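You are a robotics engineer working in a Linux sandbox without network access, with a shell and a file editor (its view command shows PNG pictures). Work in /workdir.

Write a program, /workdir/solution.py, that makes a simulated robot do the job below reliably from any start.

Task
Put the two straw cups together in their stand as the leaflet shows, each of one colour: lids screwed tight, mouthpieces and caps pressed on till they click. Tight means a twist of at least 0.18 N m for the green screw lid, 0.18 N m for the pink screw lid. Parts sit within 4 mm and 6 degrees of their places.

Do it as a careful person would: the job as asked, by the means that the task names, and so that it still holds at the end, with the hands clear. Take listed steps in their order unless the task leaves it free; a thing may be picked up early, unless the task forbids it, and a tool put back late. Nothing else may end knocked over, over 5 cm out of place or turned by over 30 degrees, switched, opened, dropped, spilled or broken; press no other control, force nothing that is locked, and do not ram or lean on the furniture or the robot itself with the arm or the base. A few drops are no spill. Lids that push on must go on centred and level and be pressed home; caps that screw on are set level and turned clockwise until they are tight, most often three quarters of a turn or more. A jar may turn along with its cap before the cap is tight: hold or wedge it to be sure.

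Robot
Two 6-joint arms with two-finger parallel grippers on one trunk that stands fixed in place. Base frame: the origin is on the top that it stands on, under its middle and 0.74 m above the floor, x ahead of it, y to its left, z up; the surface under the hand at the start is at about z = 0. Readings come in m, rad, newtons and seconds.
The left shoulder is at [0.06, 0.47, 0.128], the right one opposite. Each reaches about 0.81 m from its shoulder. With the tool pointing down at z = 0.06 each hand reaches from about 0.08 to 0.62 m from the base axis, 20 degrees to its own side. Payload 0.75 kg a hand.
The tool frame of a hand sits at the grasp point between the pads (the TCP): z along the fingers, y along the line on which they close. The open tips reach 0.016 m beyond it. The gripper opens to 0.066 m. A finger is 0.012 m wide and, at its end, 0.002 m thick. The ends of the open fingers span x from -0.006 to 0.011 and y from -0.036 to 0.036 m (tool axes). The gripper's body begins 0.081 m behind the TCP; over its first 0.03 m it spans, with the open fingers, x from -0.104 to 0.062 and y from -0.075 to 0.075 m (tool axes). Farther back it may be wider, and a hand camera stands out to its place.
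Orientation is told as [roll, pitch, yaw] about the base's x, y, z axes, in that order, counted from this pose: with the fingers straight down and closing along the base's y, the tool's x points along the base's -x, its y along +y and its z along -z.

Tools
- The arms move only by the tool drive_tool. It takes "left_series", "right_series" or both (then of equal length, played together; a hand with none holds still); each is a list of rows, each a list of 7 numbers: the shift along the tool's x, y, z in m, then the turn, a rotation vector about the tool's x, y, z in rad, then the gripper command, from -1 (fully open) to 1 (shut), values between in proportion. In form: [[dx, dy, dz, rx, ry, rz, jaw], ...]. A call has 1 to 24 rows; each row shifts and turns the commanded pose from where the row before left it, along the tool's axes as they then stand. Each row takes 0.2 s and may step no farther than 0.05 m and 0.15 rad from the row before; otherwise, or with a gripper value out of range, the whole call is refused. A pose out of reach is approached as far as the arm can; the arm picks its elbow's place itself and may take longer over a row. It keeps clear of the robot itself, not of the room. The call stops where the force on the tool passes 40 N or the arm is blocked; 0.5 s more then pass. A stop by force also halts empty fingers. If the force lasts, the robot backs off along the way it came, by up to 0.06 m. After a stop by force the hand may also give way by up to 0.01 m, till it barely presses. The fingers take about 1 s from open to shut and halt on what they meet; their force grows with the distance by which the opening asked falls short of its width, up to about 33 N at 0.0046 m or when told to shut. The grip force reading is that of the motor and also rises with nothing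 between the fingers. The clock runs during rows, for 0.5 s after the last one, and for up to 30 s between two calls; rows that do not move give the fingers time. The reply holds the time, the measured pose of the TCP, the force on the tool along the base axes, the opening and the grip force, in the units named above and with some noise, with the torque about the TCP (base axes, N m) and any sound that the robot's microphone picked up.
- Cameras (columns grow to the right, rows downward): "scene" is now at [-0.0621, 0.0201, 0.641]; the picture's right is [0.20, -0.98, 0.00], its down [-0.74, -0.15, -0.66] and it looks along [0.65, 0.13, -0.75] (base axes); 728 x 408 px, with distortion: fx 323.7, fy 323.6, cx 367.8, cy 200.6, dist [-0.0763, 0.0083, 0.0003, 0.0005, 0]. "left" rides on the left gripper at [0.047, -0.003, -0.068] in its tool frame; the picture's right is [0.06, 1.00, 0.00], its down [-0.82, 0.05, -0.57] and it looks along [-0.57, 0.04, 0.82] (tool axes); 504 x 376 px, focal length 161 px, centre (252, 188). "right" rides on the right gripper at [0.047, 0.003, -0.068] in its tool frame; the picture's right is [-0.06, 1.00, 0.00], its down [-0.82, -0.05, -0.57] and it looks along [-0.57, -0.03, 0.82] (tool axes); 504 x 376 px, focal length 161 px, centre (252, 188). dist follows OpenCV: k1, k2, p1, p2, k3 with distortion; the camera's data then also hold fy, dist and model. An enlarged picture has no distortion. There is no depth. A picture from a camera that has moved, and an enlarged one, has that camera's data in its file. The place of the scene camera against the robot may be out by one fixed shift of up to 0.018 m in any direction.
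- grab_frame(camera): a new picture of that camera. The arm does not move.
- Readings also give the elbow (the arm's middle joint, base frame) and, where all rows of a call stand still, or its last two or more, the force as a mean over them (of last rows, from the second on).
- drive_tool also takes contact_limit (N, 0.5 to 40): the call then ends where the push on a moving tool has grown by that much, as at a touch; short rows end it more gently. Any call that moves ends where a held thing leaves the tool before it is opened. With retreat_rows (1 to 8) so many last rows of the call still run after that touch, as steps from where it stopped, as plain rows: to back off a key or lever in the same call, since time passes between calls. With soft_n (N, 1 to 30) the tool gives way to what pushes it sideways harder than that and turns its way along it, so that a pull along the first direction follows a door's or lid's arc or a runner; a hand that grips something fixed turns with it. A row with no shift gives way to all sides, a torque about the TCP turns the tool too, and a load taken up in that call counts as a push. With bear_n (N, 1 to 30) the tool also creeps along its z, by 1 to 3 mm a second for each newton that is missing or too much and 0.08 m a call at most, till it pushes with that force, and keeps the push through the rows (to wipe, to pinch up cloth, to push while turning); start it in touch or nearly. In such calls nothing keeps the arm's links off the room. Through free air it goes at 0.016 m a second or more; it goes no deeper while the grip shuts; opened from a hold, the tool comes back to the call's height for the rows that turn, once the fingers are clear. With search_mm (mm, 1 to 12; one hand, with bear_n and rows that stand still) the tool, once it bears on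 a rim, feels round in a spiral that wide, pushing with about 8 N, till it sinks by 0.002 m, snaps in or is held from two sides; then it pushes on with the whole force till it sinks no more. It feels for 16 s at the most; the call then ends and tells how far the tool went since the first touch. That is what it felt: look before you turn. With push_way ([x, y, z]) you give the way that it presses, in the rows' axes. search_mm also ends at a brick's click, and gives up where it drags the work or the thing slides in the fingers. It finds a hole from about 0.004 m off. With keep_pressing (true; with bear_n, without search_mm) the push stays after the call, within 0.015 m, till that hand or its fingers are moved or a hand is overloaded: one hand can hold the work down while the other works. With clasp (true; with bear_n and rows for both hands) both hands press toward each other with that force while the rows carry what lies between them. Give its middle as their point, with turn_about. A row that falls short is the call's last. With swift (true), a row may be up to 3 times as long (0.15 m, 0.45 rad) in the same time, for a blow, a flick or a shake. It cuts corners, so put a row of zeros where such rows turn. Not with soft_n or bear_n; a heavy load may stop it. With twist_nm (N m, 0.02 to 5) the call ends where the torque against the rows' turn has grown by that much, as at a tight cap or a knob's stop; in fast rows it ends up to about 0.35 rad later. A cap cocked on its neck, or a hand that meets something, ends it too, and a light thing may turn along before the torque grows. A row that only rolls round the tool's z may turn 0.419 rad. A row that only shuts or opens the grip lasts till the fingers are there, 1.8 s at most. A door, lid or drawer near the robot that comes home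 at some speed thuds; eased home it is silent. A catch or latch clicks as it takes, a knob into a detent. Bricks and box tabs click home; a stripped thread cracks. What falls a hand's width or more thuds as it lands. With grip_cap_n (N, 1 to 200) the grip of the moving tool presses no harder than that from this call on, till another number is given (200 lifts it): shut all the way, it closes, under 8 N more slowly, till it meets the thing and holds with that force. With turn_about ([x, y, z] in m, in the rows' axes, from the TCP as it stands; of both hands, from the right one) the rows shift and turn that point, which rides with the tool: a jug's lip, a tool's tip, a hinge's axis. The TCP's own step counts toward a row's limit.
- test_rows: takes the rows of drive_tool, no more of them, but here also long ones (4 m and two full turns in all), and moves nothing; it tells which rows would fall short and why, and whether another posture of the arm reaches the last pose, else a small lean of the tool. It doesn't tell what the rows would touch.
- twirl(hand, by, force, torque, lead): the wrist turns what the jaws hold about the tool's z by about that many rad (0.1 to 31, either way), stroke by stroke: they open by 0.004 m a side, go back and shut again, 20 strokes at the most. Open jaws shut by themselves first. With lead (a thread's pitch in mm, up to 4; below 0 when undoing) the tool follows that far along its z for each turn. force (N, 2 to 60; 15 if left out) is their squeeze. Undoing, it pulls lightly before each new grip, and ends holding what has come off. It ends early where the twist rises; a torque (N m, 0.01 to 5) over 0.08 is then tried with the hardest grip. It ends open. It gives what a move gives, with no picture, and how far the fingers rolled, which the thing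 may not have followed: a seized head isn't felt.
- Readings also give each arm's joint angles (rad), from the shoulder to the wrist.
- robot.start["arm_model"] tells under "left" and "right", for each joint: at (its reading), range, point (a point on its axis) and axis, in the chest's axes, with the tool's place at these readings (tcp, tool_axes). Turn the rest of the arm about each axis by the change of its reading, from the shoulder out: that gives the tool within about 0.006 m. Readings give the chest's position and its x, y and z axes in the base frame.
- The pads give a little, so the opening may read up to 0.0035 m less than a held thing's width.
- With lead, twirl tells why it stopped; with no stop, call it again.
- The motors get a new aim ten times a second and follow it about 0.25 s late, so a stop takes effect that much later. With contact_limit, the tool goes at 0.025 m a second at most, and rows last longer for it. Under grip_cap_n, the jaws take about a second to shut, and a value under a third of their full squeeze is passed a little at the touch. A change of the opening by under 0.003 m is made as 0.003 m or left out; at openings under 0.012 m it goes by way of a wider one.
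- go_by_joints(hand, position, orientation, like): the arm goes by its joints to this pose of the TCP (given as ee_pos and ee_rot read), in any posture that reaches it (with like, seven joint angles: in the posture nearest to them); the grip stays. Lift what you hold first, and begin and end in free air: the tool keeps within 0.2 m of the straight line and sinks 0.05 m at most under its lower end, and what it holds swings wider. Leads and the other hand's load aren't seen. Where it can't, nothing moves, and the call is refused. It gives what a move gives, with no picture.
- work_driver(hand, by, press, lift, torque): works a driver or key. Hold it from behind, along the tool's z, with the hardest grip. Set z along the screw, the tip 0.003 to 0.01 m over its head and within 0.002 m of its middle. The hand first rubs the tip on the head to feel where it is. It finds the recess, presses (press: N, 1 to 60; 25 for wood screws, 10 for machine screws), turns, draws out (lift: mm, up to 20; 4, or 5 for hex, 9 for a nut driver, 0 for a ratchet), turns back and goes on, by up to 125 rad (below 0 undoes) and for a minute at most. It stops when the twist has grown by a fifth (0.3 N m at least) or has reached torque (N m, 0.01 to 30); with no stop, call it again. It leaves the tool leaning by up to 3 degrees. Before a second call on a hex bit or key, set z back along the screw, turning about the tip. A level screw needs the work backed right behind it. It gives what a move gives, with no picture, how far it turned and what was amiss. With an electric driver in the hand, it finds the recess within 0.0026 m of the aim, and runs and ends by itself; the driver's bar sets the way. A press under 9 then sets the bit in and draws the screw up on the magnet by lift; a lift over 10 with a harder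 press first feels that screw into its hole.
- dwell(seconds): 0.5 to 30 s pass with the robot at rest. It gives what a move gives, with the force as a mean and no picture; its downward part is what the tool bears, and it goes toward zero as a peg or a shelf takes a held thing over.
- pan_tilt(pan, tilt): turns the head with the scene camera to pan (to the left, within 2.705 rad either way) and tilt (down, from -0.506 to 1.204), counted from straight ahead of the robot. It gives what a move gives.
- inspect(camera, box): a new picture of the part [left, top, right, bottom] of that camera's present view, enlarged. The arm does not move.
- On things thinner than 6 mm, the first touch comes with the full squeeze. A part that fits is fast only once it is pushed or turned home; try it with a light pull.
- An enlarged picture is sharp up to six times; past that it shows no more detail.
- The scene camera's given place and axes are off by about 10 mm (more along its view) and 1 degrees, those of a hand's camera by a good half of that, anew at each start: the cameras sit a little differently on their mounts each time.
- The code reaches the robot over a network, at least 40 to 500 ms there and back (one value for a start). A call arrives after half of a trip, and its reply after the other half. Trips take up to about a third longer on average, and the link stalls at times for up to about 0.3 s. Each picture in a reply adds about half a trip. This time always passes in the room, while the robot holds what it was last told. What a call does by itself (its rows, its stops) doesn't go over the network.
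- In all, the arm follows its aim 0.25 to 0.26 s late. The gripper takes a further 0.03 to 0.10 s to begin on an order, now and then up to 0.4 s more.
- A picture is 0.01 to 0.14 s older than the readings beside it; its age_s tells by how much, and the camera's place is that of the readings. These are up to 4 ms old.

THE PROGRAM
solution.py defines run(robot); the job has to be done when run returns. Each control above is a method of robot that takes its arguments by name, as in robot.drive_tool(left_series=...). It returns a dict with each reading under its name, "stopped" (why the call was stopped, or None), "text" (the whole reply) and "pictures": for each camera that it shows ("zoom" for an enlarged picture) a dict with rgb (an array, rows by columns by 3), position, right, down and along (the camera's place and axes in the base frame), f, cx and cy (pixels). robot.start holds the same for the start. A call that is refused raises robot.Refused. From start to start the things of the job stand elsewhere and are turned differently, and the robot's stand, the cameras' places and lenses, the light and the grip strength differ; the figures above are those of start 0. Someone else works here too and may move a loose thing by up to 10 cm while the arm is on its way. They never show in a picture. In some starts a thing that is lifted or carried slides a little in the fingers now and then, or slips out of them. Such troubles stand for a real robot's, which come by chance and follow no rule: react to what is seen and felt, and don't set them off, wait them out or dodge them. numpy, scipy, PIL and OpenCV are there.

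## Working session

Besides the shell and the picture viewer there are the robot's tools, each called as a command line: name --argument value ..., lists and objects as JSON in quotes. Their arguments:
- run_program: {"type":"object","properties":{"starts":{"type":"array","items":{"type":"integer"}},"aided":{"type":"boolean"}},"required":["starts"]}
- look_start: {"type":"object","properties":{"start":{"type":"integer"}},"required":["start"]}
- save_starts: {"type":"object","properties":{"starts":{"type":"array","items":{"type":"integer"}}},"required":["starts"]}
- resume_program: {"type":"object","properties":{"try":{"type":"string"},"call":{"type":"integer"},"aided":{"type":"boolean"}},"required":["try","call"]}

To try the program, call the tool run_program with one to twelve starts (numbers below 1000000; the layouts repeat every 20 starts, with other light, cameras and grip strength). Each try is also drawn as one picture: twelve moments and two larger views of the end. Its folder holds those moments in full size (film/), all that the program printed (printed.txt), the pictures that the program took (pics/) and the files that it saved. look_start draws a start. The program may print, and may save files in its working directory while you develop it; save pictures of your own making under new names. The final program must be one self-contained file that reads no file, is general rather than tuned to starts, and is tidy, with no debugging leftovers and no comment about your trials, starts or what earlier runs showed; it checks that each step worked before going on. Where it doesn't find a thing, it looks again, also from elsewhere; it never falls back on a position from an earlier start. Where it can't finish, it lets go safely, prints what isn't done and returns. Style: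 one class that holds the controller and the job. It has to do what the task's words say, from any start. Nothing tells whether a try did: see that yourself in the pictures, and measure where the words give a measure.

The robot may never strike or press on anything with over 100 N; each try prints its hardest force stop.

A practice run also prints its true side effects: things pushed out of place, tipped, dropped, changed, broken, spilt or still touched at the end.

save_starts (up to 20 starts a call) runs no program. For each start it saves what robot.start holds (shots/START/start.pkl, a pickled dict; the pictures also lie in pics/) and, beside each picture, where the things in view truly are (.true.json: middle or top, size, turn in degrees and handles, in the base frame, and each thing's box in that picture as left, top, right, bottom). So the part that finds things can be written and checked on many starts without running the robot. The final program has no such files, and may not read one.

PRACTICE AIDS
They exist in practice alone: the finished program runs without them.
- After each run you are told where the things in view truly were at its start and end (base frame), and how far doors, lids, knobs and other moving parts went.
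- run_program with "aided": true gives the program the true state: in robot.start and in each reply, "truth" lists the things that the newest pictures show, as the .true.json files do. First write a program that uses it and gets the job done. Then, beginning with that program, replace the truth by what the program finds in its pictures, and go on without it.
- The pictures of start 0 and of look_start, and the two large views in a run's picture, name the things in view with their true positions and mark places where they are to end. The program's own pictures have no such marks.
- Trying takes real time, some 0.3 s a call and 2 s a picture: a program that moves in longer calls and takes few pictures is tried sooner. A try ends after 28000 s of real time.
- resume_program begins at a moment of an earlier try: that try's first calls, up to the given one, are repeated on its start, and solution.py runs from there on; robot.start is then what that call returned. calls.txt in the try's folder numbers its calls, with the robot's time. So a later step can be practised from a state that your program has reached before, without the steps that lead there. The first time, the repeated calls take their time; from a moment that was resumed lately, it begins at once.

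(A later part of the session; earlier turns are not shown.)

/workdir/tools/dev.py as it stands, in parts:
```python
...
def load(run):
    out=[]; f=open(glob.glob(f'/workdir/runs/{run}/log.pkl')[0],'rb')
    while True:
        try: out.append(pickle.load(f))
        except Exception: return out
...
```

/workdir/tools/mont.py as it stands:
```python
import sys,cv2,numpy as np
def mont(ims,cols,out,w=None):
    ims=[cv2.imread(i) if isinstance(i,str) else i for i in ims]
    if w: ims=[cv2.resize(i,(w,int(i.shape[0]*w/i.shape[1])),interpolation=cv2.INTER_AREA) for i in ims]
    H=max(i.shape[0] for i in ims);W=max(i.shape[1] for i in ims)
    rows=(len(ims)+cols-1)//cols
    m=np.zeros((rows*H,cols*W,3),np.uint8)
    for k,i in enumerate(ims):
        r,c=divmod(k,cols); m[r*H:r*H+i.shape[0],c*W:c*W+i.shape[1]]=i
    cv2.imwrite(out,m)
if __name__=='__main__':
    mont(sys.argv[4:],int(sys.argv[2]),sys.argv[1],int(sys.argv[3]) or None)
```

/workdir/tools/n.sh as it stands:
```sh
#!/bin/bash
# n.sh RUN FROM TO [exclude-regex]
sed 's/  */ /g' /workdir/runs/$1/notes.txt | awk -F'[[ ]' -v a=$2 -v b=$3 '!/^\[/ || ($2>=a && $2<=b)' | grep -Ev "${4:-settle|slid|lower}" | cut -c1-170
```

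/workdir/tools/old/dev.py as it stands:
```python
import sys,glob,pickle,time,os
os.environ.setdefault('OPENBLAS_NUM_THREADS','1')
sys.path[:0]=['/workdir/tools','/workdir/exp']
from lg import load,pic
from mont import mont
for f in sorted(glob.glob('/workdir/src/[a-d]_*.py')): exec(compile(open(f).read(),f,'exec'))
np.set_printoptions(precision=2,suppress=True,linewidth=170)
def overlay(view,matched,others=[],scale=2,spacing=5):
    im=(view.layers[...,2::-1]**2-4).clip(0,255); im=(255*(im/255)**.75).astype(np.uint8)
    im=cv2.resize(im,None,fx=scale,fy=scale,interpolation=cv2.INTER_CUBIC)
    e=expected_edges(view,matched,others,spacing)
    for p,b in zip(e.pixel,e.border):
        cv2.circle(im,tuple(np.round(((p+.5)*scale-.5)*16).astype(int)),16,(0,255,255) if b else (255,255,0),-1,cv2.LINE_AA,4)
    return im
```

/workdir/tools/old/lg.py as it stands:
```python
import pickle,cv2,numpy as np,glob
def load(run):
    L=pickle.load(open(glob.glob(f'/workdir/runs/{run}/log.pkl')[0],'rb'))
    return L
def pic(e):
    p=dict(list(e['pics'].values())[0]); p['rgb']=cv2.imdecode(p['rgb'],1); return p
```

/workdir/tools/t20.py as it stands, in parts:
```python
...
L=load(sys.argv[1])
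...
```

```bash
cd /workdir; cat runs/038_start204/notes.txt | grep -v '^ *m ' | cut -c1-170 | tail -150
```

```text
[536 o2]   measure [ 0.26  0.32 -0.06 -0.24  0.13 -0.07] pink screw lid 1.00 89 0.92 106  
[536 o2]   off pink screw lid [-0.25 -0.57 -0.31] 0.12 0.00 mate [ -0.68 -68.48  19.05] 0.93
[537 o2]   slid [ 2.3   0.52 -1.29 -0.2   0.14 -0.31]
[539 o4]   measure [ 0.22  0.5   0.23 -0.24  0.18 -0.03] pink screw lid 1.00 76 0.77 143  
[539 o4]   off pink screw lid [-0.21 -0.44 -0.56] 0.21 0.00 mate [ -0.75 -68.48  19.05] 0.92
[539 o4]   settle [ 2.27  0.03 -9.89] -2.10
[540 o4]   settle [-0.56  1.32 -6.77] -1.60
[541 o4]   settle [-1.35 -0.12 -4.47] 0.50
[542 o4]   settle [-2.17 -1.28 -2.05] 2.60
[543 o4]   settle [-0.79  0.2   2.42] 2.10
[544 o4]   settle [-0.39  0.11  2.62] 0.40
[545 o4]   settle [0.45 0.75 2.41] -1.70
[547 o4]   settle [ 1.59 -0.19 -6.21] -2.00
[548 o4]   settle [ 0.77 -0.86 -6.39] 0.60
[549 o4]   settle [-0.36 -1.91 -5.08] 2.90
[550 o4]   settle [-1.18  0.26  0.03] 6.90
[551 o4]   settle [-1.07  0.26  0.03] 5.70
[552 o4]   settle [-1.07  0.36  0.13] 5.40
[553 o4]   settle [-1.18  0.23  0.14] 7.00
[556 o4]   press [0.07 0.17 0.01] (5.20 6.80 10.30) 35.80
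[557 o4]   roll 2.85 0.04 4.90
[560 o4]   slid [ 1.22  1.73  4.13  0.56 -0.46 -0.03]
[561 o4]   roll -2.74 0.02 1.30
[562 o4]   handles -7.06 (46 -57 -50 -47 -20 -10 2 1 2 1 3 3 -18 -44 -54 -58 -37 48)
[563 o4]   slid [ 0.32 -0.36 -1.99 -0.25  0.19 -0.06]
[565 o6]   measure [ 0.35  0.49 -0.02 -0.28  0.17 -0.01] pink screw lid 0.98 66 0.79 165  
[565 o6]   off pink screw lid [-0.5  -0.3  -4.05] 0.19 0.00 mate [ -0.97 -68.34  19.03] 1.16
[565 o6]   settle [ 0.4  -0.41 -9.75] -2.00
[566 o6]   settle [-0.68 -0.73 -8.74] 0.60
[567 o6]   settle [-1.17 -0.98 -5.43] 2.10
[568 o6]   settle [-1.34 -0.78 -2.33] 2.50
[569 o6]   settle [0.05 1.21 4.15] 1.90
[570 o6]   settle [0.47 2.04 3.94] -2.20
[571 o6]   settle [-0.93  0.38 -2.84] -1.80
[573 o6]   settle [-0.94 -0.13 -6.73] 0.00
[574 o6]   settle [-0.42 -0.94 -4.14] 1.30
[575 o6]   settle [ 0.01 -0.63 -0.45] 2.00
[577 o6]   press [-0.51 -0.41  0.21] (2.90 5.00 11.20) 36.70
[578 o6]   roll 1.18 0.04 10.60
[579 o6]   press [ 0.29 -0.01  0.11] (2.30 2.40 12.20) 36.70
[580 o6]   press [0.49 0.09 0.11] (1.20 2.20 15.50) 36.70
[581 o6]   press [0.92 0.11 0.28] (0.40 0.80 16.10) 36.70
[582 o6]   press [1.02 0.09 0.39] (4.00 5.40 23.20) 36.70
[585 o6]   press [ 0.32 -1.11  0.35] (3.50 3.50 8.20) 36.70
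[586 o6]   press [ 0.32 -1.11  0.35] (2.10 3.40 8.70) 36.70
[587 o6]   press [ 0.42 -1.01  0.45] (1.10 2.20 12.70) 36.70
[588 o6]   press [ 0.53 -0.8   0.45] (2.10 3.40 17.50) 36.70
[589 o6]   press [ 0.52 -0.7   0.45] (-0.60 -1.00 16.20) 36.70
[590 o6]   press [ 0.46 -0.44  0.44] (3.80 6.60 22.60) 36.70
[593 o6]   press [ 0.49 -0.69  0.15] (2.00 2.30 6.70) 36.70
[594 o6]   press [ 0.49 -0.59  0.25] (1.60 1.80 9.80) 36.70
[595 o6]   press [ 0.57 -0.41  0.27] (-0.60 -1.20 11.50) 36.70
[596 o6]   press [ 0.81 -0.3   0.45] (-0.60 -1.10 15.90) 36.70
[597 o6]   press [ 1.1  -0.28  0.55] (3.70 5.40 21.40) 36.70
[600 o6]   press [ 1.03 -0.31  0.26] (2.90 5.90 11.00) 36.70
[601 o6]   press [ 1.02 -0.12  0.27] (4.10 5.50 13.80) 36.70
[602 o6]   press [ 1.02 -0.02  0.37] (2.60 3.30 15.70) 36.70
[603 o6]   press [1.06 0.09 0.45] (-2.40 -1.00 14.60) 36.70
[604 o6]   press [ 1.18 -0.1   0.53] (1.70 2.40 21.20) 36.70
[607 o6]   press [ 0.6  -0.69  0.23] (4.10 5.30 7.40) 36.70
[608 o6]   press [ 0.81 -0.41  0.23] (4.70 5.80 12.80) 36.70
[609 o6]   press [ 0.91 -0.31  0.33] (1.60 2.10 11.40) 36.70
[610 o6]   press [ 0.91 -0.21  0.43] (-0.40 -0.30 15.00) 36.70
[611 o6]   press [ 1.02 -0.19  0.52] (-0.10 0.70 18.70) 36.70
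[612 o6]   press [ 1.02 -0.29  0.42] (-0.80 0.80 21.50) 36.70
[613 o6]   press [ 1.24 -0.17  0.51] (-0.70 0.00 24.60) 36.70
[614 o6]   press [ 1.35 -0.28  0.6 ] (-1.60 -1.00 25.80) 36.70
[617 o6]   press [-0.28  0.01  0.01] (1.30 2.50 6.60) 36.50
[618 o6]   press [-0.28  0.01  0.11] (1.60 4.40 11.30) 36.50
[619 o6]   press [-0.19 -0.11  0.21] (2.50 5.30 16.50) 36.50
[620 o6]   press [-0.07 -0.09  0.3 ] (-0.80 -0.60 16.40) 36.50
[621 o6]   press [-0.08 -0.08  0.41] (-0.10 1.50 20.50) 36.50
[622 o6]   press [-0.06  0.02  0.89] (-2.50 -1.90 22.80) 36.50
[623 o6]   press [0.04 0.13 0.89] (-1.60 -1.60 24.80) 36.50
[624 o6]   press [0.13 0.15 1.  ] (1.20 1.90 28.10) 36.50
[627 o6]   press [-0.4   0.41  0.31] (-3.40 -5.80 0.80) 35.80
[628 o6]   press [-0.4   0.31  0.51] (3.30 2.80 11.00) 35.80
[629 o6]   press [-0.32  0.4   0.52] (3.20 6.20 15.20) 35.80
[630 o6]   press [-0.22  0.41  0.62] (0.90 0.60 16.60) 35.80
[631 o6]   press [-0.21  0.51  0.71] (0.30 -0.30 20.10) 35.80
[632 o6]   press [-0.21  0.71  0.71] (2.40 2.80 25.80) 35.80
[635 o6]   press [-0.46  0.26  0.3 ] (0.20 0.00 4.20) 35.80
[636 o6]   press [-0.56  0.26  0.4 ] (0.10 0.40 8.60) 35.80
[637 o6]   press [-0.56  0.26  0.5 ] (2.70 4.00 15.10) 35.80
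[640 o6]   press [-0.23  0.24  0.31] (3.70 5.00 9.10) 35.80
[641 o6]   press [-0.24  0.24  0.42] (4.90 5.80 12.20) 35.80
[642 o6]   press [-0.41  0.26  0.4 ] (-2.70 -3.90 5.40) 35.80
[643 o6]   press [-0.41  0.26  0.5 ] (2.20 4.60 17.70) 35.80
[646 o6]   press [-0.28  0.31  0.41] (-1.70 -1.80 2.90) 35.80
[647 o6]   press [-0.27  0.3   0.51] (-0.70 -1.20 6.80) 35.80
[648 o6]   press [-0.27  0.2   0.61] (2.50 2.20 12.60) 35.80
[650 o6] cpu 3.02 sim 1015.40
```

```bash
cd /workdir; cat runs/038_start204/printed.txt; cat runs/037_start204/printed.txt; cat tools/tw.py; cd tools; python3 tw.py '036_*'; python3 tw.py '030_*'
```

```text
20 0.2 0.02 F 23.2 20.9 turn 12.6 tw 0.00 0.05 [112.0, 104.0] [112.0, 92.0] 
20 0.25 0.02 F 22.6 6.7 turn 5.4 tw -0.01 -0.03 [112.0, 92.0] [110.0, 86.0] stopped in row 7 (right hand): the torque grew by the amount
20 0.3 0.02 F 21.4 5.6 turn 2.6 tw 0.04 0.03 [111.0, 87.0] [109.0, 84.0] stopped in row 5 (right hand): the torque grew by the amount
20 0.35 0.02 F 21.2 5.0 turn 6.0 tw 0.05 0.00 [109.0, 85.0] [105.0, 81.0] stopped in row 9 (right hand): the torque grew by the amount
26 0.3 0.02 F 25.8 28.0 turn 11.5 tw -0.02 0.12 [106.0, 82.0] [101.0, 76.0] 
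26 0.35 0.02 F 28.1 27.0 turn 11.4 tw -0.01 0.17 [102.0, 77.0] [98.0, 73.0] 
26 0.4 0.02 F 25.8 25.8 turn 11.0 tw -0.02 0.22 [98.0, 73.0] [90.0, 65.0] 
14 0.2 0.02 F 15.1 3.2 turn 1.4 tw -0.01 -0.07 [90.0, 65.0] [89.0, 63.0] stopped in row 4 (right hand): the torque grew by the amount asked; the commanded pose is now the measured one
14 0.25 0.02 F 17.7 4.6 turn 4.8 tw 0.02 -0.06 [89.0, 64.0] [85.0, 59.0] stopped in row 7 (right hand): the torque grew by the amount
8 0.2 0.02 F 12.6 4.3 turn 5.0 tw 0.00 -0.06 [85.0, 60.0] [80.0, 55.0] stopped in row 7 (right hand): the torque grew by the amount asked; the commanded pose is now the measured one
20 0.2 0.02 F 19.6 17.1 turn 9.1 tw 0.03 0.03 [122.0, -34.0] [121.0, -44.0] 
20 0.25 0.02 F 19.5 21.0 turn 12.4 tw 0.04 0.05 [164.0, 16.0] [163.0, 4.0] 
20 0.3 0.02 F 22.8 21.1 turn 12.0 tw 0.04 0.02 [164.0, 6.0] [164.0, -6.0] 
20 0.35 0.02 F 19.2 19.7 turn 11.9 tw -0.10 0.02 [163.0, 53.0] [162.0, 41.0] 
26 0.3 0.02 F 27.7 30.4 turn 12.1 tw -0.02 0.04 [163.0, 43.0] [163.0, 31.0] 
26 0.35 0.02 F 28.4 28.2 turn 11.8 tw -0.04 0.10 [163.0, 33.0] [163.0, 21.0] 
26 0.4 0.02 F 25.3 22.8 turn 12.3 tw 0.01 -0.01 [164.0, 23.0] [163.0, 11.0] 
14 0.2 0.02 F 13.1 10.4 turn 12.1 tw 0.01 0.00 [163.0, 12.0] [163.0, 0.0] 
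14 0.25 0.02 F 16.3 16.1 turn 12.1 tw -0.02 0.06 [163.0, 2.0] [163.0, -10.0] 
8 0.2 0.02 F 10.0 8.9 turn 12.1 tw -0.04 -0.01 [167.0, 49.0] [167.0, 37.0] 
from dev import *
import re
for d in sorted(glob.glob('/workdir/runs/'+sys.argv[1])):
    run=os.path.basename(d); L=load(run); N=open(d+'/notes.txt').read()
    calls=[int(c) for c in re.findall(r'\[(\d+) o\d+\] +roll',N)]; last={}; rows={c:[] for c in COLOURS}
    for i,(n,k,r) in enumerate(L):
        for x in r.get('truth',[]): last[x['name']]=x
        if i in calls:
            s='left' if 'left_series' in k else 'right'; c=min(COLOURS,key=lambda c:abs(last[c+' cup']['centre'][1]-r[s+'_ee_pos'][1]))
            if r[s+'_contact_force'][2]>17: rows[c].append((r[s+'_torque'][2],r[s+'_contact_force'][2],last[c+' cup']['yaw']-last[c+' screw lid']['yaw'],last[c+' cup']['yaw']))
    for c in COLOURS:
        if rows[c]:
            e=last[c+' cup']['yaw']-last[c+' screw lid']['yaw']; w=lambda a:(a+180)%360-180
            print(run[9:],c[0],len(rows[c]),' '.join('%.2f/%d(%+d,%d)'%(t,f,w(a-e),w(rows[c][0][3]-y)) for t,f,a,y in rows[c][:1]+rows[c][-4:]))
200 g 5 0.26/25(-1,0) 0.22/25(-1,2) 0.26/25(-1,4) 0.31/36(-1,6) 0.35/36(+0,8)
200 p 5 0.02/18(-4,0) 0.13/24(-1,1) 0.18/24(+0,2) 0.24/25(+0,4) 0.31/31(-1,6)
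201 g 6 0.01/21(-7,0) 0.26/24(+0,2) 0.24/24(+0,4) 0.26/27(+0,6) 0.33/29(-1,8)
201 p 9 0.04/20(-5,0) 0.28/30(+0,7) 0.31/29(+0,9) 0.27/33(+0,12) 0.40/31(+0,13)
202 g 6 0.05/19(-9,0) 0.15/22(-2,1) 0.27/30(-1,2) 0.35/29(+0,3) 0.44/30(+1,4)
202 p 5 0.07/25(-5,0) 0.14/26(-2,1) 0.26/23(-1,1) 0.28/30(-1,3) 0.39/29(+0,4)
203 g 5 0.04/20(-6,0) 0.14/23(-2,0) 0.14/30(-1,1) 0.26/31(-1,2) 0.38/30(+1,2)
203 p 19 0.04/17(-7,0) 0.27/35(+0,14) 0.29/33(+0,15) 0.30/33(-1,17) 0.34/34(-1,18)
204 g 7 0.05/18(-5,0) 0.21/25(-1,4) 0.26/27(-1,6) 0.27/32(+0,7) 0.35/31(-1,9)
204 p 6 0.05/26(+30,0) 0.21/27(+33,4) 0.20/25(+34,5) 0.20/25(+34,6) 0.45/32(+35,9)
205 g 6 0.03/19(-6,0) 0.12/27(-2,4) 0.29/24(-2,5) 0.26/29(-2,7) 0.32/28(-1,8)
205 p 8 0.07/19(-5,0) 0.13/25(-1,4) 0.28/28(+0,5) 0.32/34(+0,6) 0.34/35(+0,7)
206 g 5 0.05/22(-6,0) 0.23/22(-2,0) 0.23/27(-1,1) 0.31/22(+0,2) 0.32/34(+0,4)
206 p 6 0.03/22(-17,0) 0.05/24(-7,0) 0.24/22(+0,1) 0.31/30(+1,2) 0.39/31(+1,3)
207 g 7 0.05/21(-6,0) 0.28/32(-1,3) 0.24/25(-1,5) 0.30/36(-1,8) 0.36/36(+0,9)
207 p 5 0.02/19(-4,0) 0.17/24(-1,1) 0.17/28(+0,2) 0.25/27(+0,3) 0.34/27(+0,5)
208 g 12 0.11/24(-6,0) 0.30/30(+0,9) 0.14/34(+0,10) 0.32/35(+0,11) 0.40/36(+0,12)
208 p 5 0.00/19(-3,0) 0.14/20(+0,1) 0.23/26(+0,3) 0.30/31(+1,4) 0.32/23(+1,6)
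209 g 6 0.02/23(-5,0) 0.26/21(-1,2) 0.23/32(-1,4) 0.39/30(+0,5) 0.40/33(+0,7)
209 p 5 0.13/24(-3,0) 0.13/25(-2,1) 0.22/29(-1,2) 0.27/28(+0,3) 0.33/24(+0,5)
12 g 4 0.04/18(-4,0) 0.04/18(-4,0) 0.17/25(-1,1) 0.25/23(-1,3) 0.39/30(+1,5)
12 p 3 0.05/17(+132,0) 0.05/17(+132,0) 0.15/21(-2,3) 0.37/32(-1,5)
13 g 6 0.02/24(-4,0) 0.26/25(+0,1) 0.23/25(+0,2) 0.26/22(+0,4) 0.38/29(+0,6)
13 p 4 0.03/19(-4,0) 0.03/19(-4,0) 0.11/23(-1,1) 0.22/20(-1,4) 0.47/31(+0,6)
14 g 4 0.02/18(-4,0) 0.02/18(-4,0) 0.09/26(-1,1) 0.15/25(+0,2) 0.29/29(+1,4)
14 p 5 0.06/28(-5,0) 0.16/28(-1,0) 0.15/28(+0,2) 0.19/25(-1,5) 0.44/31(+0,7)
15 g 5 0.02/23(-6,0) 0.06/23(-3,2) 0.24/22(-1,3) 0.24/27(+0,5) 0.38/28(-1,7)
15 p 2 0.13/21(-2,0) 0.13/21(-2,0) 0.33/29(+0,2)
17 g 4 0.04/21(+135,0) 0.04/21(+135,0) 0.27/26(-1,2) 0.32/27(-1,3) 0.38/23(+0,4)
17 p 4 0.02/19(-8,0) 0.02/19(-8,0) 0.09/27(-4,0) 0.23/26(-1,0) 0.35/26(+0,1)
18 g 3 0.08/23(-6,0) 0.08/23(-6,0) 0.11/22(-2,0) 0.33/22(+1,1)
18 p 4 0.07/19(-4,0) 0.07/19(-4,0) 0.21/30(-1,1) 0.27/32(+0,1) 0.43/31(+1,2)
19 g 3 0.07/22(-4,0) 0.07/22(-4,0) 0.18/21(-1,0) 0.38/32(+1,2)
19 p 3 0.10/26(-3,0) 0.10/26(-3,0) 0.30/28(-1,1) 0.33/25(+0,2)
24 g 3 0.09/24(-4,0) 0.09/24(-4,0) 0.17/23(-1,1) 0.40/28(+0,3)
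24 p 3 0.07/20(-5,0) 0.07/20(-5,0) 0.16/20(-2,2) 0.41/28(+0,3)
```

```bash
cd /workdir; cat tools/end.py; cat tools/t20.py; cd tools; python3 - <<'E'
import pickle
f=open('../runs/038_start204/log.pkl','rb'); L=[]
try:
    while 1: L.append(pickle.load(f))
except EOFError: pass
for n,a,r in L:
    if 'twist_nm' in a:
        print(r['text'][:1500]); print({k:v for k,v in r.items() if k not in('text','pictures','truth')}.keys()); print([t for t in r['truth'] if 'pink' in t['name']]); break
E
```

```text
from dev import *
"""end.py RUNGLOB: verdict from the logged truth (aided) and the troubles noted"""
Z={CUP:65,RING:74,STRAW:88,LID:111,MOUTHPIECE:146,CAP:145}
import re
for d in sorted(glob.glob('/workdir/runs/'+sys.argv[1]),key=lambda s:int(s.split('start')[1])):
    run=os.path.basename(d); last={}; t=0
    f=open(d+'/log.pkl','rb')
    while True:
        try: n,k,r=pickle.load(f)
        except Exception: break
        t=r.get('time',t)
        for x in r.get('truth',[]): last[x['name']]=x
    bad=[]
    if last:
        s=last['white cup stand']; a=(s['yaw']+90)*DEG; ys=[]
        for c,sg in zip(COLOURS,(1,-1)):
            p=np.array(s['centre'][:2])/MM+68*sg*np.array([-np.sin(a),np.cos(a)])*np.sign(np.cos(a))
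            for kd in KINDS:
                x=last[f'{c} {kd}']; e=np.array(x['centre'])/MM-np.r_[p,Z[kd]]
                if norm(e[:2])>3 or abs(e[2])>1.01 or x['tilt']>3: bad.append(f"{c[0]}.{kd.split()[-1][:5]}{e.round().astype(int)}t{x['tilt']}")
            ys.append((last[f'{c} {RING}']['yaw']-s['yaw']+90)%180-90)
        print(run,'t',t,'yaw',ys,'OK' if not bad else 'BAD '+' '.join(bad))
    else: print(run,'t',t)
    for l in open(d+'/notes.txt'):
        if re.search('TROUBLE|CRASH|DROP|UNSCREW|thud|crack|STOPOVER|put down',l): print('    ',re.sub(' +',' ',l.strip())[:110])
from dev import *
L=load(sys.argv[1])
for a in sys.argv[2:]:
    lo,hi=map(int,a.split('-'))
    for i in range(lo,hi+1):
        n,k,r=L[i]
        if n!='drive_tool': print(i,n); continue
        s='left' if 'left_series' in k else 'right'
        print(i,len(k[s+'_series']),'t%.1f'%r['time'],np.array(r[s+'_ee_pos'])*1e3,r[s+'_contact_force'],'gap %.1f'%(r[s+'_finger_gap']*1e3),'sq',r[s+'_grasp_force'],{x:y for x,y in k.items() if 'series' not in x},r['stopped'],r.get('heard'))
time: 902.3
left_ee_pos: [0.2709, 0.4672, 0.2863]
left_ee_rot: [-0.042, 0.03, 0.025]
left_contact_force: [0.5, 0.4, -0.2]
left_torque: [0.0, -0.02, -0.03]
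left_finger_gap: 0.0499
left_grasp_force: 0.1
left_joint angles: [-0.028, -0.45, 0.0, 1.813, 0.044, 1.808, 0.007]
left_elbow: [-0.0169, 0.4679, 0.424]
right_ee_pos: [0.3557, -0.0637, 0.131]
right_ee_rot: [0.027, -0.023, -0.499]
right_contact_force: [0.7, 1.7, 20.9]
right_torque: [-0.36, 0.13, 0.04]
right_finger_gap: 0.0367
right_grasp_force: 31.4
right_joint angles: [0.949, 0.51, 0.0, 1.164, -0.017, 1.44, 1.449]
right_elbow: [0.1748, -0.3091, 0.361]
right joints allow a turn about the tool's z of: [1.571, -4.363]
chest position: [0.0, 0.0002, 0.1281]
chest axes: [[1.0, 0.0, 0.0002], [0.0, 1.0, -0.0001], [-0.0002, 0.0001, 1.0]]
head pan, tilt: [0.051, 1.0]
dict_keys(['stopped', 'time', 'left_ee_pos', 'left_ee_rot', 'left_contact_force', 'left_torque', 'left_finger_gap', 'left_grasp_force', 'left_joint angles', 'left_elbow', 'right_ee_pos', 'right_ee_rot', 'right_contact_force', 'right_torque', 'right_finger_gap', 'right_grasp_force', 'right_joint angles', 'right_elbow', "right joints allow a turn about the tool's z of", 'chest position', 'chest axes', 'head pan, tilt'])
[{'name': 'pink cup', 'centre': [0.359, -0.068, 0.065], 'size': [0.06, 0.06, 0.092], 'yaw': 112.0, 'tilt': 1, 'foot_top_z': [0.019, 0.111]}, {'name': 'pink handle ring', 'centre': [0.36, -0.068, 0.074], 'size': [0.121, 0.065, 0.047], 'yaw': -103.0, 'tilt': 0, 'foot_top_z': [0.05, 0.098]}, {'name': 'pink valve straw', 'centre': [0.359, -0.067, 0.088], 'size': [0.05, 0.05, 0.114], 'yaw': 71.0, 'tilt': 1, 'foot_top_z': [0.031, 0.145]}, {'name': 'pink screw lid', 'centre': [0.359, -0.068, 0.111], 'size': [0.06, 0.06, 0.027], 'yaw': 92.0, 'tilt': 1, 'foot_top_z': [0.097, 0.125]}, {'name': 'pink mouthpiece', 'centre': [0.26, 0.028, 0.017], 'size': [0.017, 0.017, 0.038], 'yaw': -2.0, 'tilt': 90, 'foot_top_z': [0.007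, 0.028]}, {'name': 'pink dust cap', 'centre': [0.105, 0.346, 0.022], 'size': [0.045, 0.045, 0.056], 'yaw': -74.0, 'tilt': 90, 'foot_top_z': [-0.006, 0.049]}]
```

```bash
cd /workdir/tools; python3 - <<'E'
import pickle,glob
for d in sorted(glob.glob('../runs/036_*'))+['../runs/038_start204']:
    f=open(d+'/log.pkl','rb'); i=-1; prev=None
    try:
        while 1:
            n,a,r=pickle.load(f); i+=1
            if n=='drive_tool':
                s=r.get('stops so far')
                if s!=prev or r['stopped']: print(d[8:],i,repr(s),'|',str(r['stopped'])[:90], r['left_contact_force'],r['right_contact_force'])
                prev=s
    except EOFError: pass
E
```

```text
036_start202 671 None | stopped in row 1 (left hand): the held thing left the tool; the commanded pose is now the  [0.2, -1.6, 1.0] [1.1, 0.3, -0.5]
036_start203 567 '1, the hardest at 40 N' | stopped in row 2 (left hand): the force on the tool passed its limit at 40 N (the readings [-2.8, 4.8, -0.8] [0.7, -0.5, 1.4]
036_start203 581 '2, the hardest at 44 N' | stopped in row 2 (left hand): the force on the tool passed its limit at 44 N (the readings [-3.0, 3.6, 0.4] [-0.1, -0.9, 0.0]
036_start203 589 '3, the hardest at 44 N' | stopped in row 2 (left hand): the force on the tool passed its limit at 40 N (the readings [-2.6, 5.7, -0.3] [0.6, -0.2, 0.1]
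036_start203 602 '4, the hardest at 44 N' | stopped in row 2 (left hand): the force on the tool passed its limit at 42 N (the readings [-4.0, 4.5, -1.0] [-0.4, -0.4, 0.5]
036_start203 613 '5, the hardest at 44 N' | stopped in row 2 (left hand): the force on the tool passed its limit at 44 N (the readings [-4.3, 4.6, 0.1] [0.6, -0.7, 0.2]
036_start203 623 '6, the hardest at 44 N' | stopped in row 2 (left hand): the force on the tool passed its limit at 44 N (the readings [-3.6, 3.8, 0.9] [-0.6, -0.3, 0.8]
036_start204 578 '1, the hardest at 42 N' | stopped in row 2 (right hand): the force on the tool passed its limit at 42 N (the reading [-0.3, 0.9, -0.2] [3.2, 4.3, 4.7]
036_start204 592 '2, the hardest at 42 N' | stopped in row 2 (right hand): the force on the tool passed its limit at 42 N (the reading [-0.1, 0.8, 0.1] [0.2, 0.3, 3.4]
036_start206 224 None | stopped in row 4 (right hand): the held thing left the tool; the commanded pose is now the [1.7, 0.1, 1.0] [-0.5, 1.1, -0.6]
036_start206 754 None | stopped in row 2 (left hand): the held thing left the tool; the commanded pose is now the  [-0.2, -0.6, -0.4] [2.4, -0.9, 0.6]
036_start209 706 None | stopped in row 2 (right hand): the held thing left the tool; the commanded pose is now the [0.3, 0.0, 0.5] [0.8, 1.5, 5.2]
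038_start204 59 None | stopped in row 7 (right hand): the torque grew by the amount asked; the commanded pose is  [0.0, -0.2, 0.2] [1.7, 3.7, 6.7]
038_start204 66 None | stopped in row 5 (right hand): the torque grew by the amount asked; the commanded pose is  [0.1, -0.7, 0.1] [2.5, 4.4, 5.6]
038_start204 73 None | stopped in row 9 (right hand): the torque grew by the amount asked; the commanded pose is  [0.4, -0.1, -0.6] [2.3, 5.1, 5.0]
038_start204 106 None | stopped in row 4 (right hand): the torque grew by the amount asked; the commanded pose is  [0.0, 0.0, 0.2] [1.3, 2.2, 3.2]
038_start204 112 None | stopped in row 7 (right hand): the torque grew by the amount asked; the commanded pose is  [-0.3, -0.3, 0.1] [3.1, 4.4, 4.6]
038_start204 117 None | stopped in row 7 (right hand): the torque grew by the amount asked; the commanded pose is  [-1.1, 0.5, 0.7] [2.3, 3.6, 4.3]
```

```bash
cd /workdir; for r in 203 208 201 204; do echo == $r; grep -E ' roll ' runs/036_start$r/notes.txt | awk '{printf "%s/%d ", $5,$6} END{print ""}'; done; grep -n "mask.sum()" src/*.py
```

```text
== 203
0.04/14 0.02/0 0.04/14 0.04/20 0.14/23 0.15/30 0.27/31 0.39/30 -0.01/-1 0.05/10 -0.05/1 0.00/9 0.05/17 0.14/20 0.11/30 0.24/25 0.19/31 0.23/24 0.18/33 0.26/25 0.23/35 0.15/27 0.12/29 0.23/32 0.20/36 0.15/27 0.23/33 0.27/35 0.29/33 0.30/33 0.34/34 -0.06/0 
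== 208
0.06/13 -0.01/-3 0.10/13 0.08/24 0.15/21 0.19/28 0.24/29 0.31/29 0.28/26 0.29/31 0.29/32 0.28/30 0.13/34 0.31/35 0.37/36 0.01/0 0.02/16 0.01/0 0.04/11 0.00/19 0.15/20 0.23/26 0.28/31 0.32/23 -0.03/0 -0.03/4 
== 201
0.03/9 -0.03/-1 0.03/13 0.03/21 0.09/22 0.28/24 0.27/24 0.29/27 0.38/29 -0.02/0 0.09/8 0.00/0 -0.00/7 0.04/20 0.14/27 0.17/27 0.28/27 0.30/26 0.28/30 0.31/29 0.27/33 0.40/31 0.01/1 
== 204
0.07/8 -0.02/0 0.06/12 0.05/18 0.15/25 0.18/27 0.21/25 0.26/27 0.28/32 0.35/31 -0.09/0 0.00/8 -0.07/0 0.05/9 0.06/26 0.19/19 0.20/27 0.21/25 0.20/25 0.06/0 0.45/32 0.02/-2 0.01/-2 -0.01/-3 0.04/-3 
src/d_find.py:158:                local.append((best, best / mask.sum(), placed(part, nudged(T, middle - apply(T, form.centre)))))
src/d_find.py:181:    item.area = max(item.mask.sum(), 1)
```

```bash
cd /workdir/tools; python3 t20.py 036_start204 570-612 | cut -c1-420; cd ..; tools/n.sh 036_start204 570 615 | cut -c1-150
```

```text
570 2 t881.4 [357.  -63.8 134.4] [-1.5, -0.3, 7.9] gap 36.7 sq 31.1 {} None None
571 2 t882.7 [356.9 -63.8 134.3] [1.5, 1.3, 12.3] gap 36.7 sq 31.4 {} None None
572 14 t886.4 [355.5 -64.  131.8] [-1.7, -2.2, 9.5] gap 36.7 sq 30.5 {} None None
573 2 t887.7 [355.7 -64.  131.4] [0.5, -0.3, 15.4] gap 36.7 sq 31.7 {} None None
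574 2 t889.0 [355.7 -64.1 131.3] [2.6, 1.4, 18.5] gap 36.7 sq 31.0 {} None None
575 2 t890.3 [355.1 -64.3 131. ] [-0.2, -0.4, 16.5] gap 36.7 sq 31.0 {} None None
576 2 t891.6 [354.8 -64.  130.9] [-1.1, 0.5, 24.3] gap 36.7 sq 30.1 {} None None
577 2 t892.8 [354.7 -64.  130.8] [1.2, 2.3, 26.8] gap 36.7 sq 31.2 {} None None
578 2 t894.3 [355.  -63.9 131.3] [3.2, 4.3, 4.7] gap 36.7 sq 30.6 {} stopped in row 2 (right hand): the force on the tool passed its limit at 42 N (the readings are from after the stop); the commanded pose is now the measured one None
579 2 t895.6 [354.8 -64.1 131.2] [4.4, 6.2, 10.0] gap 36.7 sq 30.4 {} None None
580 2 t896.9 [354.8 -64.1 131.2] [0.8, 2.1, 10.0] gap 36.7 sq 31.1 {} None None
581 2 t898.2 [354.6 -64.4 131.2] [-1.1, -2.1, 10.1] gap 36.7 sq 30.4 {} None None
582 2 t899.5 [354.6 -64.4 131. ] [0.1, 0.0, 16.5] gap 36.7 sq 31.1 {} None None
583 2 t900.8 [354.6 -64.3 130.9] [-0.7, 0.1, 18.5] gap 36.7 sq 31.1 {} None None
584 2 t902.0 [354.8 -64.4 130.8] [-0.7, -1.5, 21.7] gap 36.7 sq 31.0 {} None None
585 2 t903.4 [355.  -64.1 130.8] [0.2, 0.2, 19.7] gap 36.7 sq 31.4 {} None None
586 2 t904.7 [355.6 -64.5 130.9] [3.5, 4.4, 30.2] gap 36.7 sq 31.3 {} None None
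587 2 t906.0 [355.4 -64.4 130.9] [1.5, -0.7, 27.1] gap 36.7 sq 31.3 {} None None
588 2 t907.5 [355.4 -64.2 130.9] [0.6, 1.3, 25.0] gap 37.0 sq 30.9 {} None None
589 2 t908.8 [355.4 -64.2 130.8] [-0.3, 1.3, 27.5] gap 36.7 sq 30.8 {} None None
590 2 t910.2 [355.5 -64.3 130.9] [0.5, 1.6, 25.3] gap 37.0 sq 30.4 {} None None
591 2 t911.6 [355.6 -64.3 130.9] [4.3, 6.4, 27.8] gap 37.0 sq 31.6 {} None None
592 2 t913.1 [355.1 -64.6 131.4] [0.2, 0.3, 3.4] gap 37.0 sq 31.0 {} stopped in row 2 (right hand): the force on the tool passed its limit at 42 N (the readings are from after the stop); the commanded pose is now the measured one None
593 2 t914.5 [355.3 -64.6 131.5] [1.9, 3.0, 6.3] gap 37.0 sq 30.8 {} None None
594 2 t915.8 [355.4 -64.7 131.4] [2.7, 3.9, 12.1] gap 36.7 sq 31.4 {} None None
595 2 t917.2 [355.2 -65.  131.3] [0.8, 0.5, 11.8] gap 36.7 sq 30.7 {} None None
596 2 t918.5 [355.  -64.9 131.2] [1.9, 2.9, 17.1] gap 36.7 sq 31.0 {} None None
597 2 t919.8 [354.9 -65.1 131.2] [-0.1, 0.3, 19.1] gap 36.7 sq 30.6 {} None None
598 2 t921.1 [354.4 -65.2 131.1] [4.7, 7.8, 27.4] gap 37.0 sq 31.1 {} None None
599 2 t922.5 [354.3 -65.4 131. ] [0.5, 1.3, 22.2] gap 37.0 sq 31.3 {} None None
600 2 t923.8 [354.1 -65.5 130.9] [-0.8, 0.6, 26.0] gap 37.0 sq 31.5 {} None None
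601 2 t925.1 [353.9 -65.4 130.9] [1.6, 2.8, 28.4] gap 37.0 sq 31.0 {} None None
602 2 t926.4 [353.9 -65.4 130.8] [2.5, 4.4, 31.5] gap 37.0 sq 31.5 {} None None
603 2 t928.2 [354.2 -65.5 132.3] [-4.4, -5.3, -0.1] gap 36.7 sq 31.0 {} None None
604 2 t929.4 [354.3 -65.3 131.8] [-0.1, -0.6, 1.7] gap 36.7 sq 31.3 {} None None
605 2 t930.7 [354.4 -65.2 131.3] [2.1, 2.9, 11.5] gap 36.7 sq 31.1 {} None None
606 2 t932.0 [354.4 -65.3 131.2] [2.5, 4.4, 15.8] gap 36.7 sq 31.5 {} None None
607 2 t933.4 [354.5 -65.2 131.1] [-2.8, -2.3, 14.7] gap 36.7 sq 30.7 {} None None
608 2 t934.7 [354.4 -65.1 131. ] [-1.8, 0.4, 18.4] gap 36.7 sq 30.4 {} None None
609 2 t936.1 [354.4 -65.3 130.9] [-1.9, -1.3, 20.5] gap 37.0 sq 31.3 {} None None
610 2 t937.5 [354.3 -65.1 130.7] [-3.7, -4.0, 24.0] gap 37.0 sq 31.1 {} None None
611 2 t938.8 [354.5 -65.2 130.7] [-0.4, -0.7, 27.0] gap 37.0 sq 30.7 {} None None
612 2 t940.1 [354.7 -65.3 130.7] [-2.2, -3.4, 31.5] gap 37.0 sq 30.9 {} None None
[570 o127] press [0.05 0.49 0.5 ] (-1.50 -0.30 7.90) 36.70
[571 o127] press [0.15 0.5 0.59] (1.50 1.30 12.30) 36.70
[572 o127] roll 1.18 0.05 9.50
[573 o127] press [-0.18 -0.06 0.41] (0.50 -0.30 15.40) 36.70
[574 o127] press [-0.16 0.02 0.49] (2.60 1.40 18.50) 36.70
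[575 o127] press [0.47 0.26 0.76] (-0.20 -0.40 16.50) 36.70
[576 o127] press [ 0.77 -0.04 0.86] (-1.10 0.50 24.30) 36.70
[577 o127] roll 1.25 0.06 26.80
[579 o127] press [ 0.61 -0.35 0.58] (4.40 6.20 10.00) 36.70
[580 o127] press [ 0.62 -0.35 0.58] (0.80 2.10 10.00) 36.70
[581 o127] press [ 0.84 -0.06 0.57] (-1.10 -2.10 10.10) 36.70
[582 o127] press [ 0.83 -0.05 0.77] (0.10 0.00 16.50) 36.70
[583 o127] press [ 0.84 -0.15 0.87] (-0.70 0.10 18.50) 36.70
[584 o127] press [ 0.7 -0.07 0.94] (-0.70 -1.50 21.70) 36.70
[585 o127] roll 1.36 0.19 19.70
[586 o127] press [-0.2 -0.17 0.85] (3.50 4.40 30.20) 36.70
[587 o127] roll 1.40 0.20 27.10
[588 o127] roll 1.44 0.21 25.00
[589 o127] press [-0.08 -0.7 0.93] (-0.30 1.30 27.50) 36.70
[590 o127] roll 1.47 0.20 25.30
[591 o127] press [-0.4 -0.69 0.86] (4.30 6.40 27.80) 37.00
[593 o127] press [-0.16 -0.45 0.29] (1.90 3.00 6.30) 37.00
[594 o127] press [-0.23 -0.36 0.38] (2.70 3.90 12.10) 36.70
[595 o127] press [-0.04 -0.08 0.49] (0.80 0.50 11.80) 36.70
[596 o127] press [ 0.15 -0.14 0.59] (1.90 2.90 17.10) 36.70
[597 o127] press [0.26 0.05 0.59] (-0.10 0.30 19.10) 36.70
[598 o127] press [0.77 0.14 0.68] (4.70 7.80 27.40) 37.00
[599 o127] press [0.87 0.34 0.78] (0.50 1.30 22.20) 37.00
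[600 o127] press [1.1 0.45 0.86] (-0.80 0.60 26.00) 37.00
[601 o127] press [1.3 0.35 0.85] (1.60 2.80 28.40) 37.00
[602 o127] press [1.3 0.35 0.95] (2.50 4.40 31.50) 37.00
[603 o127] roll 1.52 0.06 -0.10
[604 o127] press [ 0.82 0.14 -0.04] (-0.10 -0.60 1.70) 36.70
[605 o127] press [0.72 0.04 0.46] (2.10 2.90 11.50) 36.70
[606 o127] press [0.75 0.13 0.55] (2.50 4.40 15.80) 36.70
[607 o127] press [0.65 0.03 0.65] (-2.80 -2.30 14.70) 36.70
[608 o127] press [ 0.75 -0.07 0.75] (-1.80 0.40 18.40) 36.70
[609 o127] press [0.76 0.15 0.84] (-1.90 -1.30 20.50) 37.00
[610 o127] press [ 0.89 -0.02 1.02] (-3.70 -4.00 24.00) 37.00
[611 o127] press [0.65 0.11 1.04] (-0.40 -0.70 27.00) 37.00
[612 o127] press [0.45 0.21 1.04] (-2.20 -3.40 31.50) 37.00
[613 o127] roll 1.55 0.45 32.10
[615 o127] handles 60.47 (-51 -45 -46 -64 -40 -16 -14 -16 -16 -18 -19 -27 -37 -57 -72 -68 -69 -67)
```

```bash
cd /workdir/tools; python3 - <<'E'
from dev import *
L=load('036_start204')
for i in (602,603,604,613,614):
    n,k,r=L[i]
    print(i,np.round(k['right_series'],4).tolist())
    print('\n'.join(l for l in r['text'].split('\n') if not l.startswith(('left','chest','head'))))
    print()
E
```

```text
602 [[-0.0004, 0.0001, 0.0014, 0.0037, 0.0002, -0.0, 1.0], [0.0, 0.0, 0.0, -0.0, 0.0, -0.0, 1.0]]
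time: 926.4
right_ee_pos: [0.3539, -0.0654, 0.1308]
right_ee_rot: [0.031, -0.014, -0.592]
right_contact_force: [2.5, 4.4, 31.5]
right_torque: [-0.28, 0.12, 0.0]
right_finger_gap: 0.037
right_grasp_force: 31.5
right_joint angles: [0.948, 0.499, 0.0, 1.182, -0.012, 1.431, 1.539]
right_elbow: [0.1742, -0.311, 0.3629]
right joints allow a turn about the tool's z of: [1.396, -4.538]
stops so far: 2, the hardest at 42 N

603 [[0.0, 0.0, 0.0, -0.0, -0.0, 0.04, 1.0], [-0.0, 0.0, 0.0, 0.0, 0.0, 0.0, 1.0]]
time: 928.2
right_ee_pos: [0.3542, -0.0655, 0.1323]
right_ee_rot: [0.031, -0.014, -0.621]
right_contact_force: [-4.4, -5.3, -0.1]
right_torque: [0.21, -0.17, 0.06]
right_finger_gap: 0.0367
right_grasp_force: 31.0
right_joint angles: [0.948, 0.497, 0.0, 1.178, -0.014, 1.435, 1.571]
right_elbow: [0.1742, -0.311, 0.3629]
right joints allow a turn about the tool's z of: [1.396, -4.538]
stops so far: 2, the hardest at 42 N

604 [[-0.0001, -0.0009, 0.0052, 0.0131, 0.0003, -0.0001, 1.0], [0.0, 0.0, -0.0, -0.0, 0.0, -0.0, 1.0]]
time: 929.4
right_ee_pos: [0.3543, -0.0653, 0.1318]
right_ee_rot: [0.032, -0.014, -0.63]
right_contact_force: [-0.1, -0.6, 1.7]
right_torque: [-0.07, 0.13, 0.01]
right_finger_gap: 0.0367
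right_grasp_force: 31.3
right_joint angles: [0.948, 0.499, 0.0, 1.178, -0.014, 1.435, 1.578]
right_elbow: [0.1742, -0.311, 0.3629]
right joints allow a turn about the tool's z of: [1.396, -4.538]
stops so far: 2, the hardest at 42 N

613 [[-0.0, -0.0, 0.0, -0.0, 0.0, 0.08, 1.0], [0.0, 0.0, 0.0, 0.0, -0.0, 0.0, 1.0]]
time: 941.6
right_ee_pos: [0.3546, -0.0653, 0.1306]
right_ee_rot: [0.025, -0.016, -0.654]
right_contact_force: [-1.6, -3.8, 32.1]
right_torque: [-0.03, 0.08, 0.45]
right_finger_gap: 0.037
right_grasp_force: 30.6
right_joint angles: [0.948, 0.504, 0.0, 1.171, -0.016, 1.442, 1.604]
right_elbow: [0.1749, -0.3099, 0.3617]
right joints allow a turn about the tool's z of: [1.396, -4.712]
stops so far: 2, the hardest at 42 N

614 [[0.0008, 0.0028, -0.0295, -0.0715, 0.0022, -0.0194, 1.0], [0.0008, 0.005, -0.0301, -0.0737, 0.0022, -0.02, 1.0], [0.0008, 0.007, -0.0288, -0.0715, 0.0022, -0.0194, 1.0], [-0.0, 0.0, 0.0, -0.0, -0.0, -0.0, 1.0]]
time: 943.3
right_ee_pos: [0.356, -0.0617, 0.1606]
right_ee_rot: [0.103, -0.015, -0.654]
right_contact_force: [0.5, 1.5, -3.7]
right_torque: [-0.14, 0.01, -0.02]
right_finger_gap: 0.0367
right_grasp_force: 31.2
right_joint angles: [0.951, 0.45, 0.0, 1.166, -0.019, 1.424, 1.606]
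right_elbow: [0.1671, -0.3199, 0.3721]
right joints allow a turn about the tool's z of: [1.396, -4.538]
stops so far: 2, the hardest at 42 N
```

```bash
cd /workdir/tools; cat > t23.py <<'E'
import pickle,glob,sys,numpy as np
for g in sys.argv[1:]:
  for d in sorted(glob.glob('../runs/'+g)):
    f=open(d+'/log.pkl','rb'); i=-1; prev=None
    try:
        while 1:
            n,a,r=pickle.load(f); i+=1
            if n=='drive_tool':
                s='left' if 'left_series' in a else 'right'
                rows=np.array(a[s+'_series'])
                if prev and not r['stopped']:
                    p0,p1=prev[s+'_contact_force'][2],r[s+'_contact_force'][2]
                    if p0-p1>9 and p0>13 and rows[:,2].sum()>-0.003: print(d[8:],i,p0,p1,'dt %.1f'%(r['time']-prev['time']),len(rows),rows[:,[2,5]].sum(0).round(3),'dz %.1f'%(1e3*(r[s+'_ee_pos'][2]-prev[s+'_ee_pos'][2])),r.get('heard'))
                prev=r
    except EOFError: pass
E
python3 t23.py '027_*' '028_*' '030_*' '031_*' '036_*'
```

```text
027_start14 766 13.2 1.8 dt 2.5 3 [ 0. -0.] dz 0.1 None
027_start19 77 14.2 0.9 dt 1.7 3 [-0.  0.] dz 0.1 None
028_start0 404 13.2 -1.1 dt 2.7 3 [0. 0.] dz 0.2 None
028_start2 548 30.5 19.1 dt 1.0 2 [-0.    0.08] dz -0.2 None
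030_start18 570 29.8 19.3 dt 1.0 2 [-0.    0.08] dz -0.1 None
031_start105 761 32.3 22.6 dt 1.3 2 [ 0.    -0.025] dz 0.1 None
031_start110 587 35.7 24.1 dt 1.1 2 [-0.    -0.025] dz -0.1 None
036_start204 603 31.5 -0.1 dt 1.8 2 [0.   0.04] dz 1.5 None
036_start205 557 38.4 28.6 dt 1.3 2 [-0.    0.08] dz 0.1 None
036_start209 560 33.7 24.7 dt 1.2 2 [0.   0.04] dz 0.0 None
```

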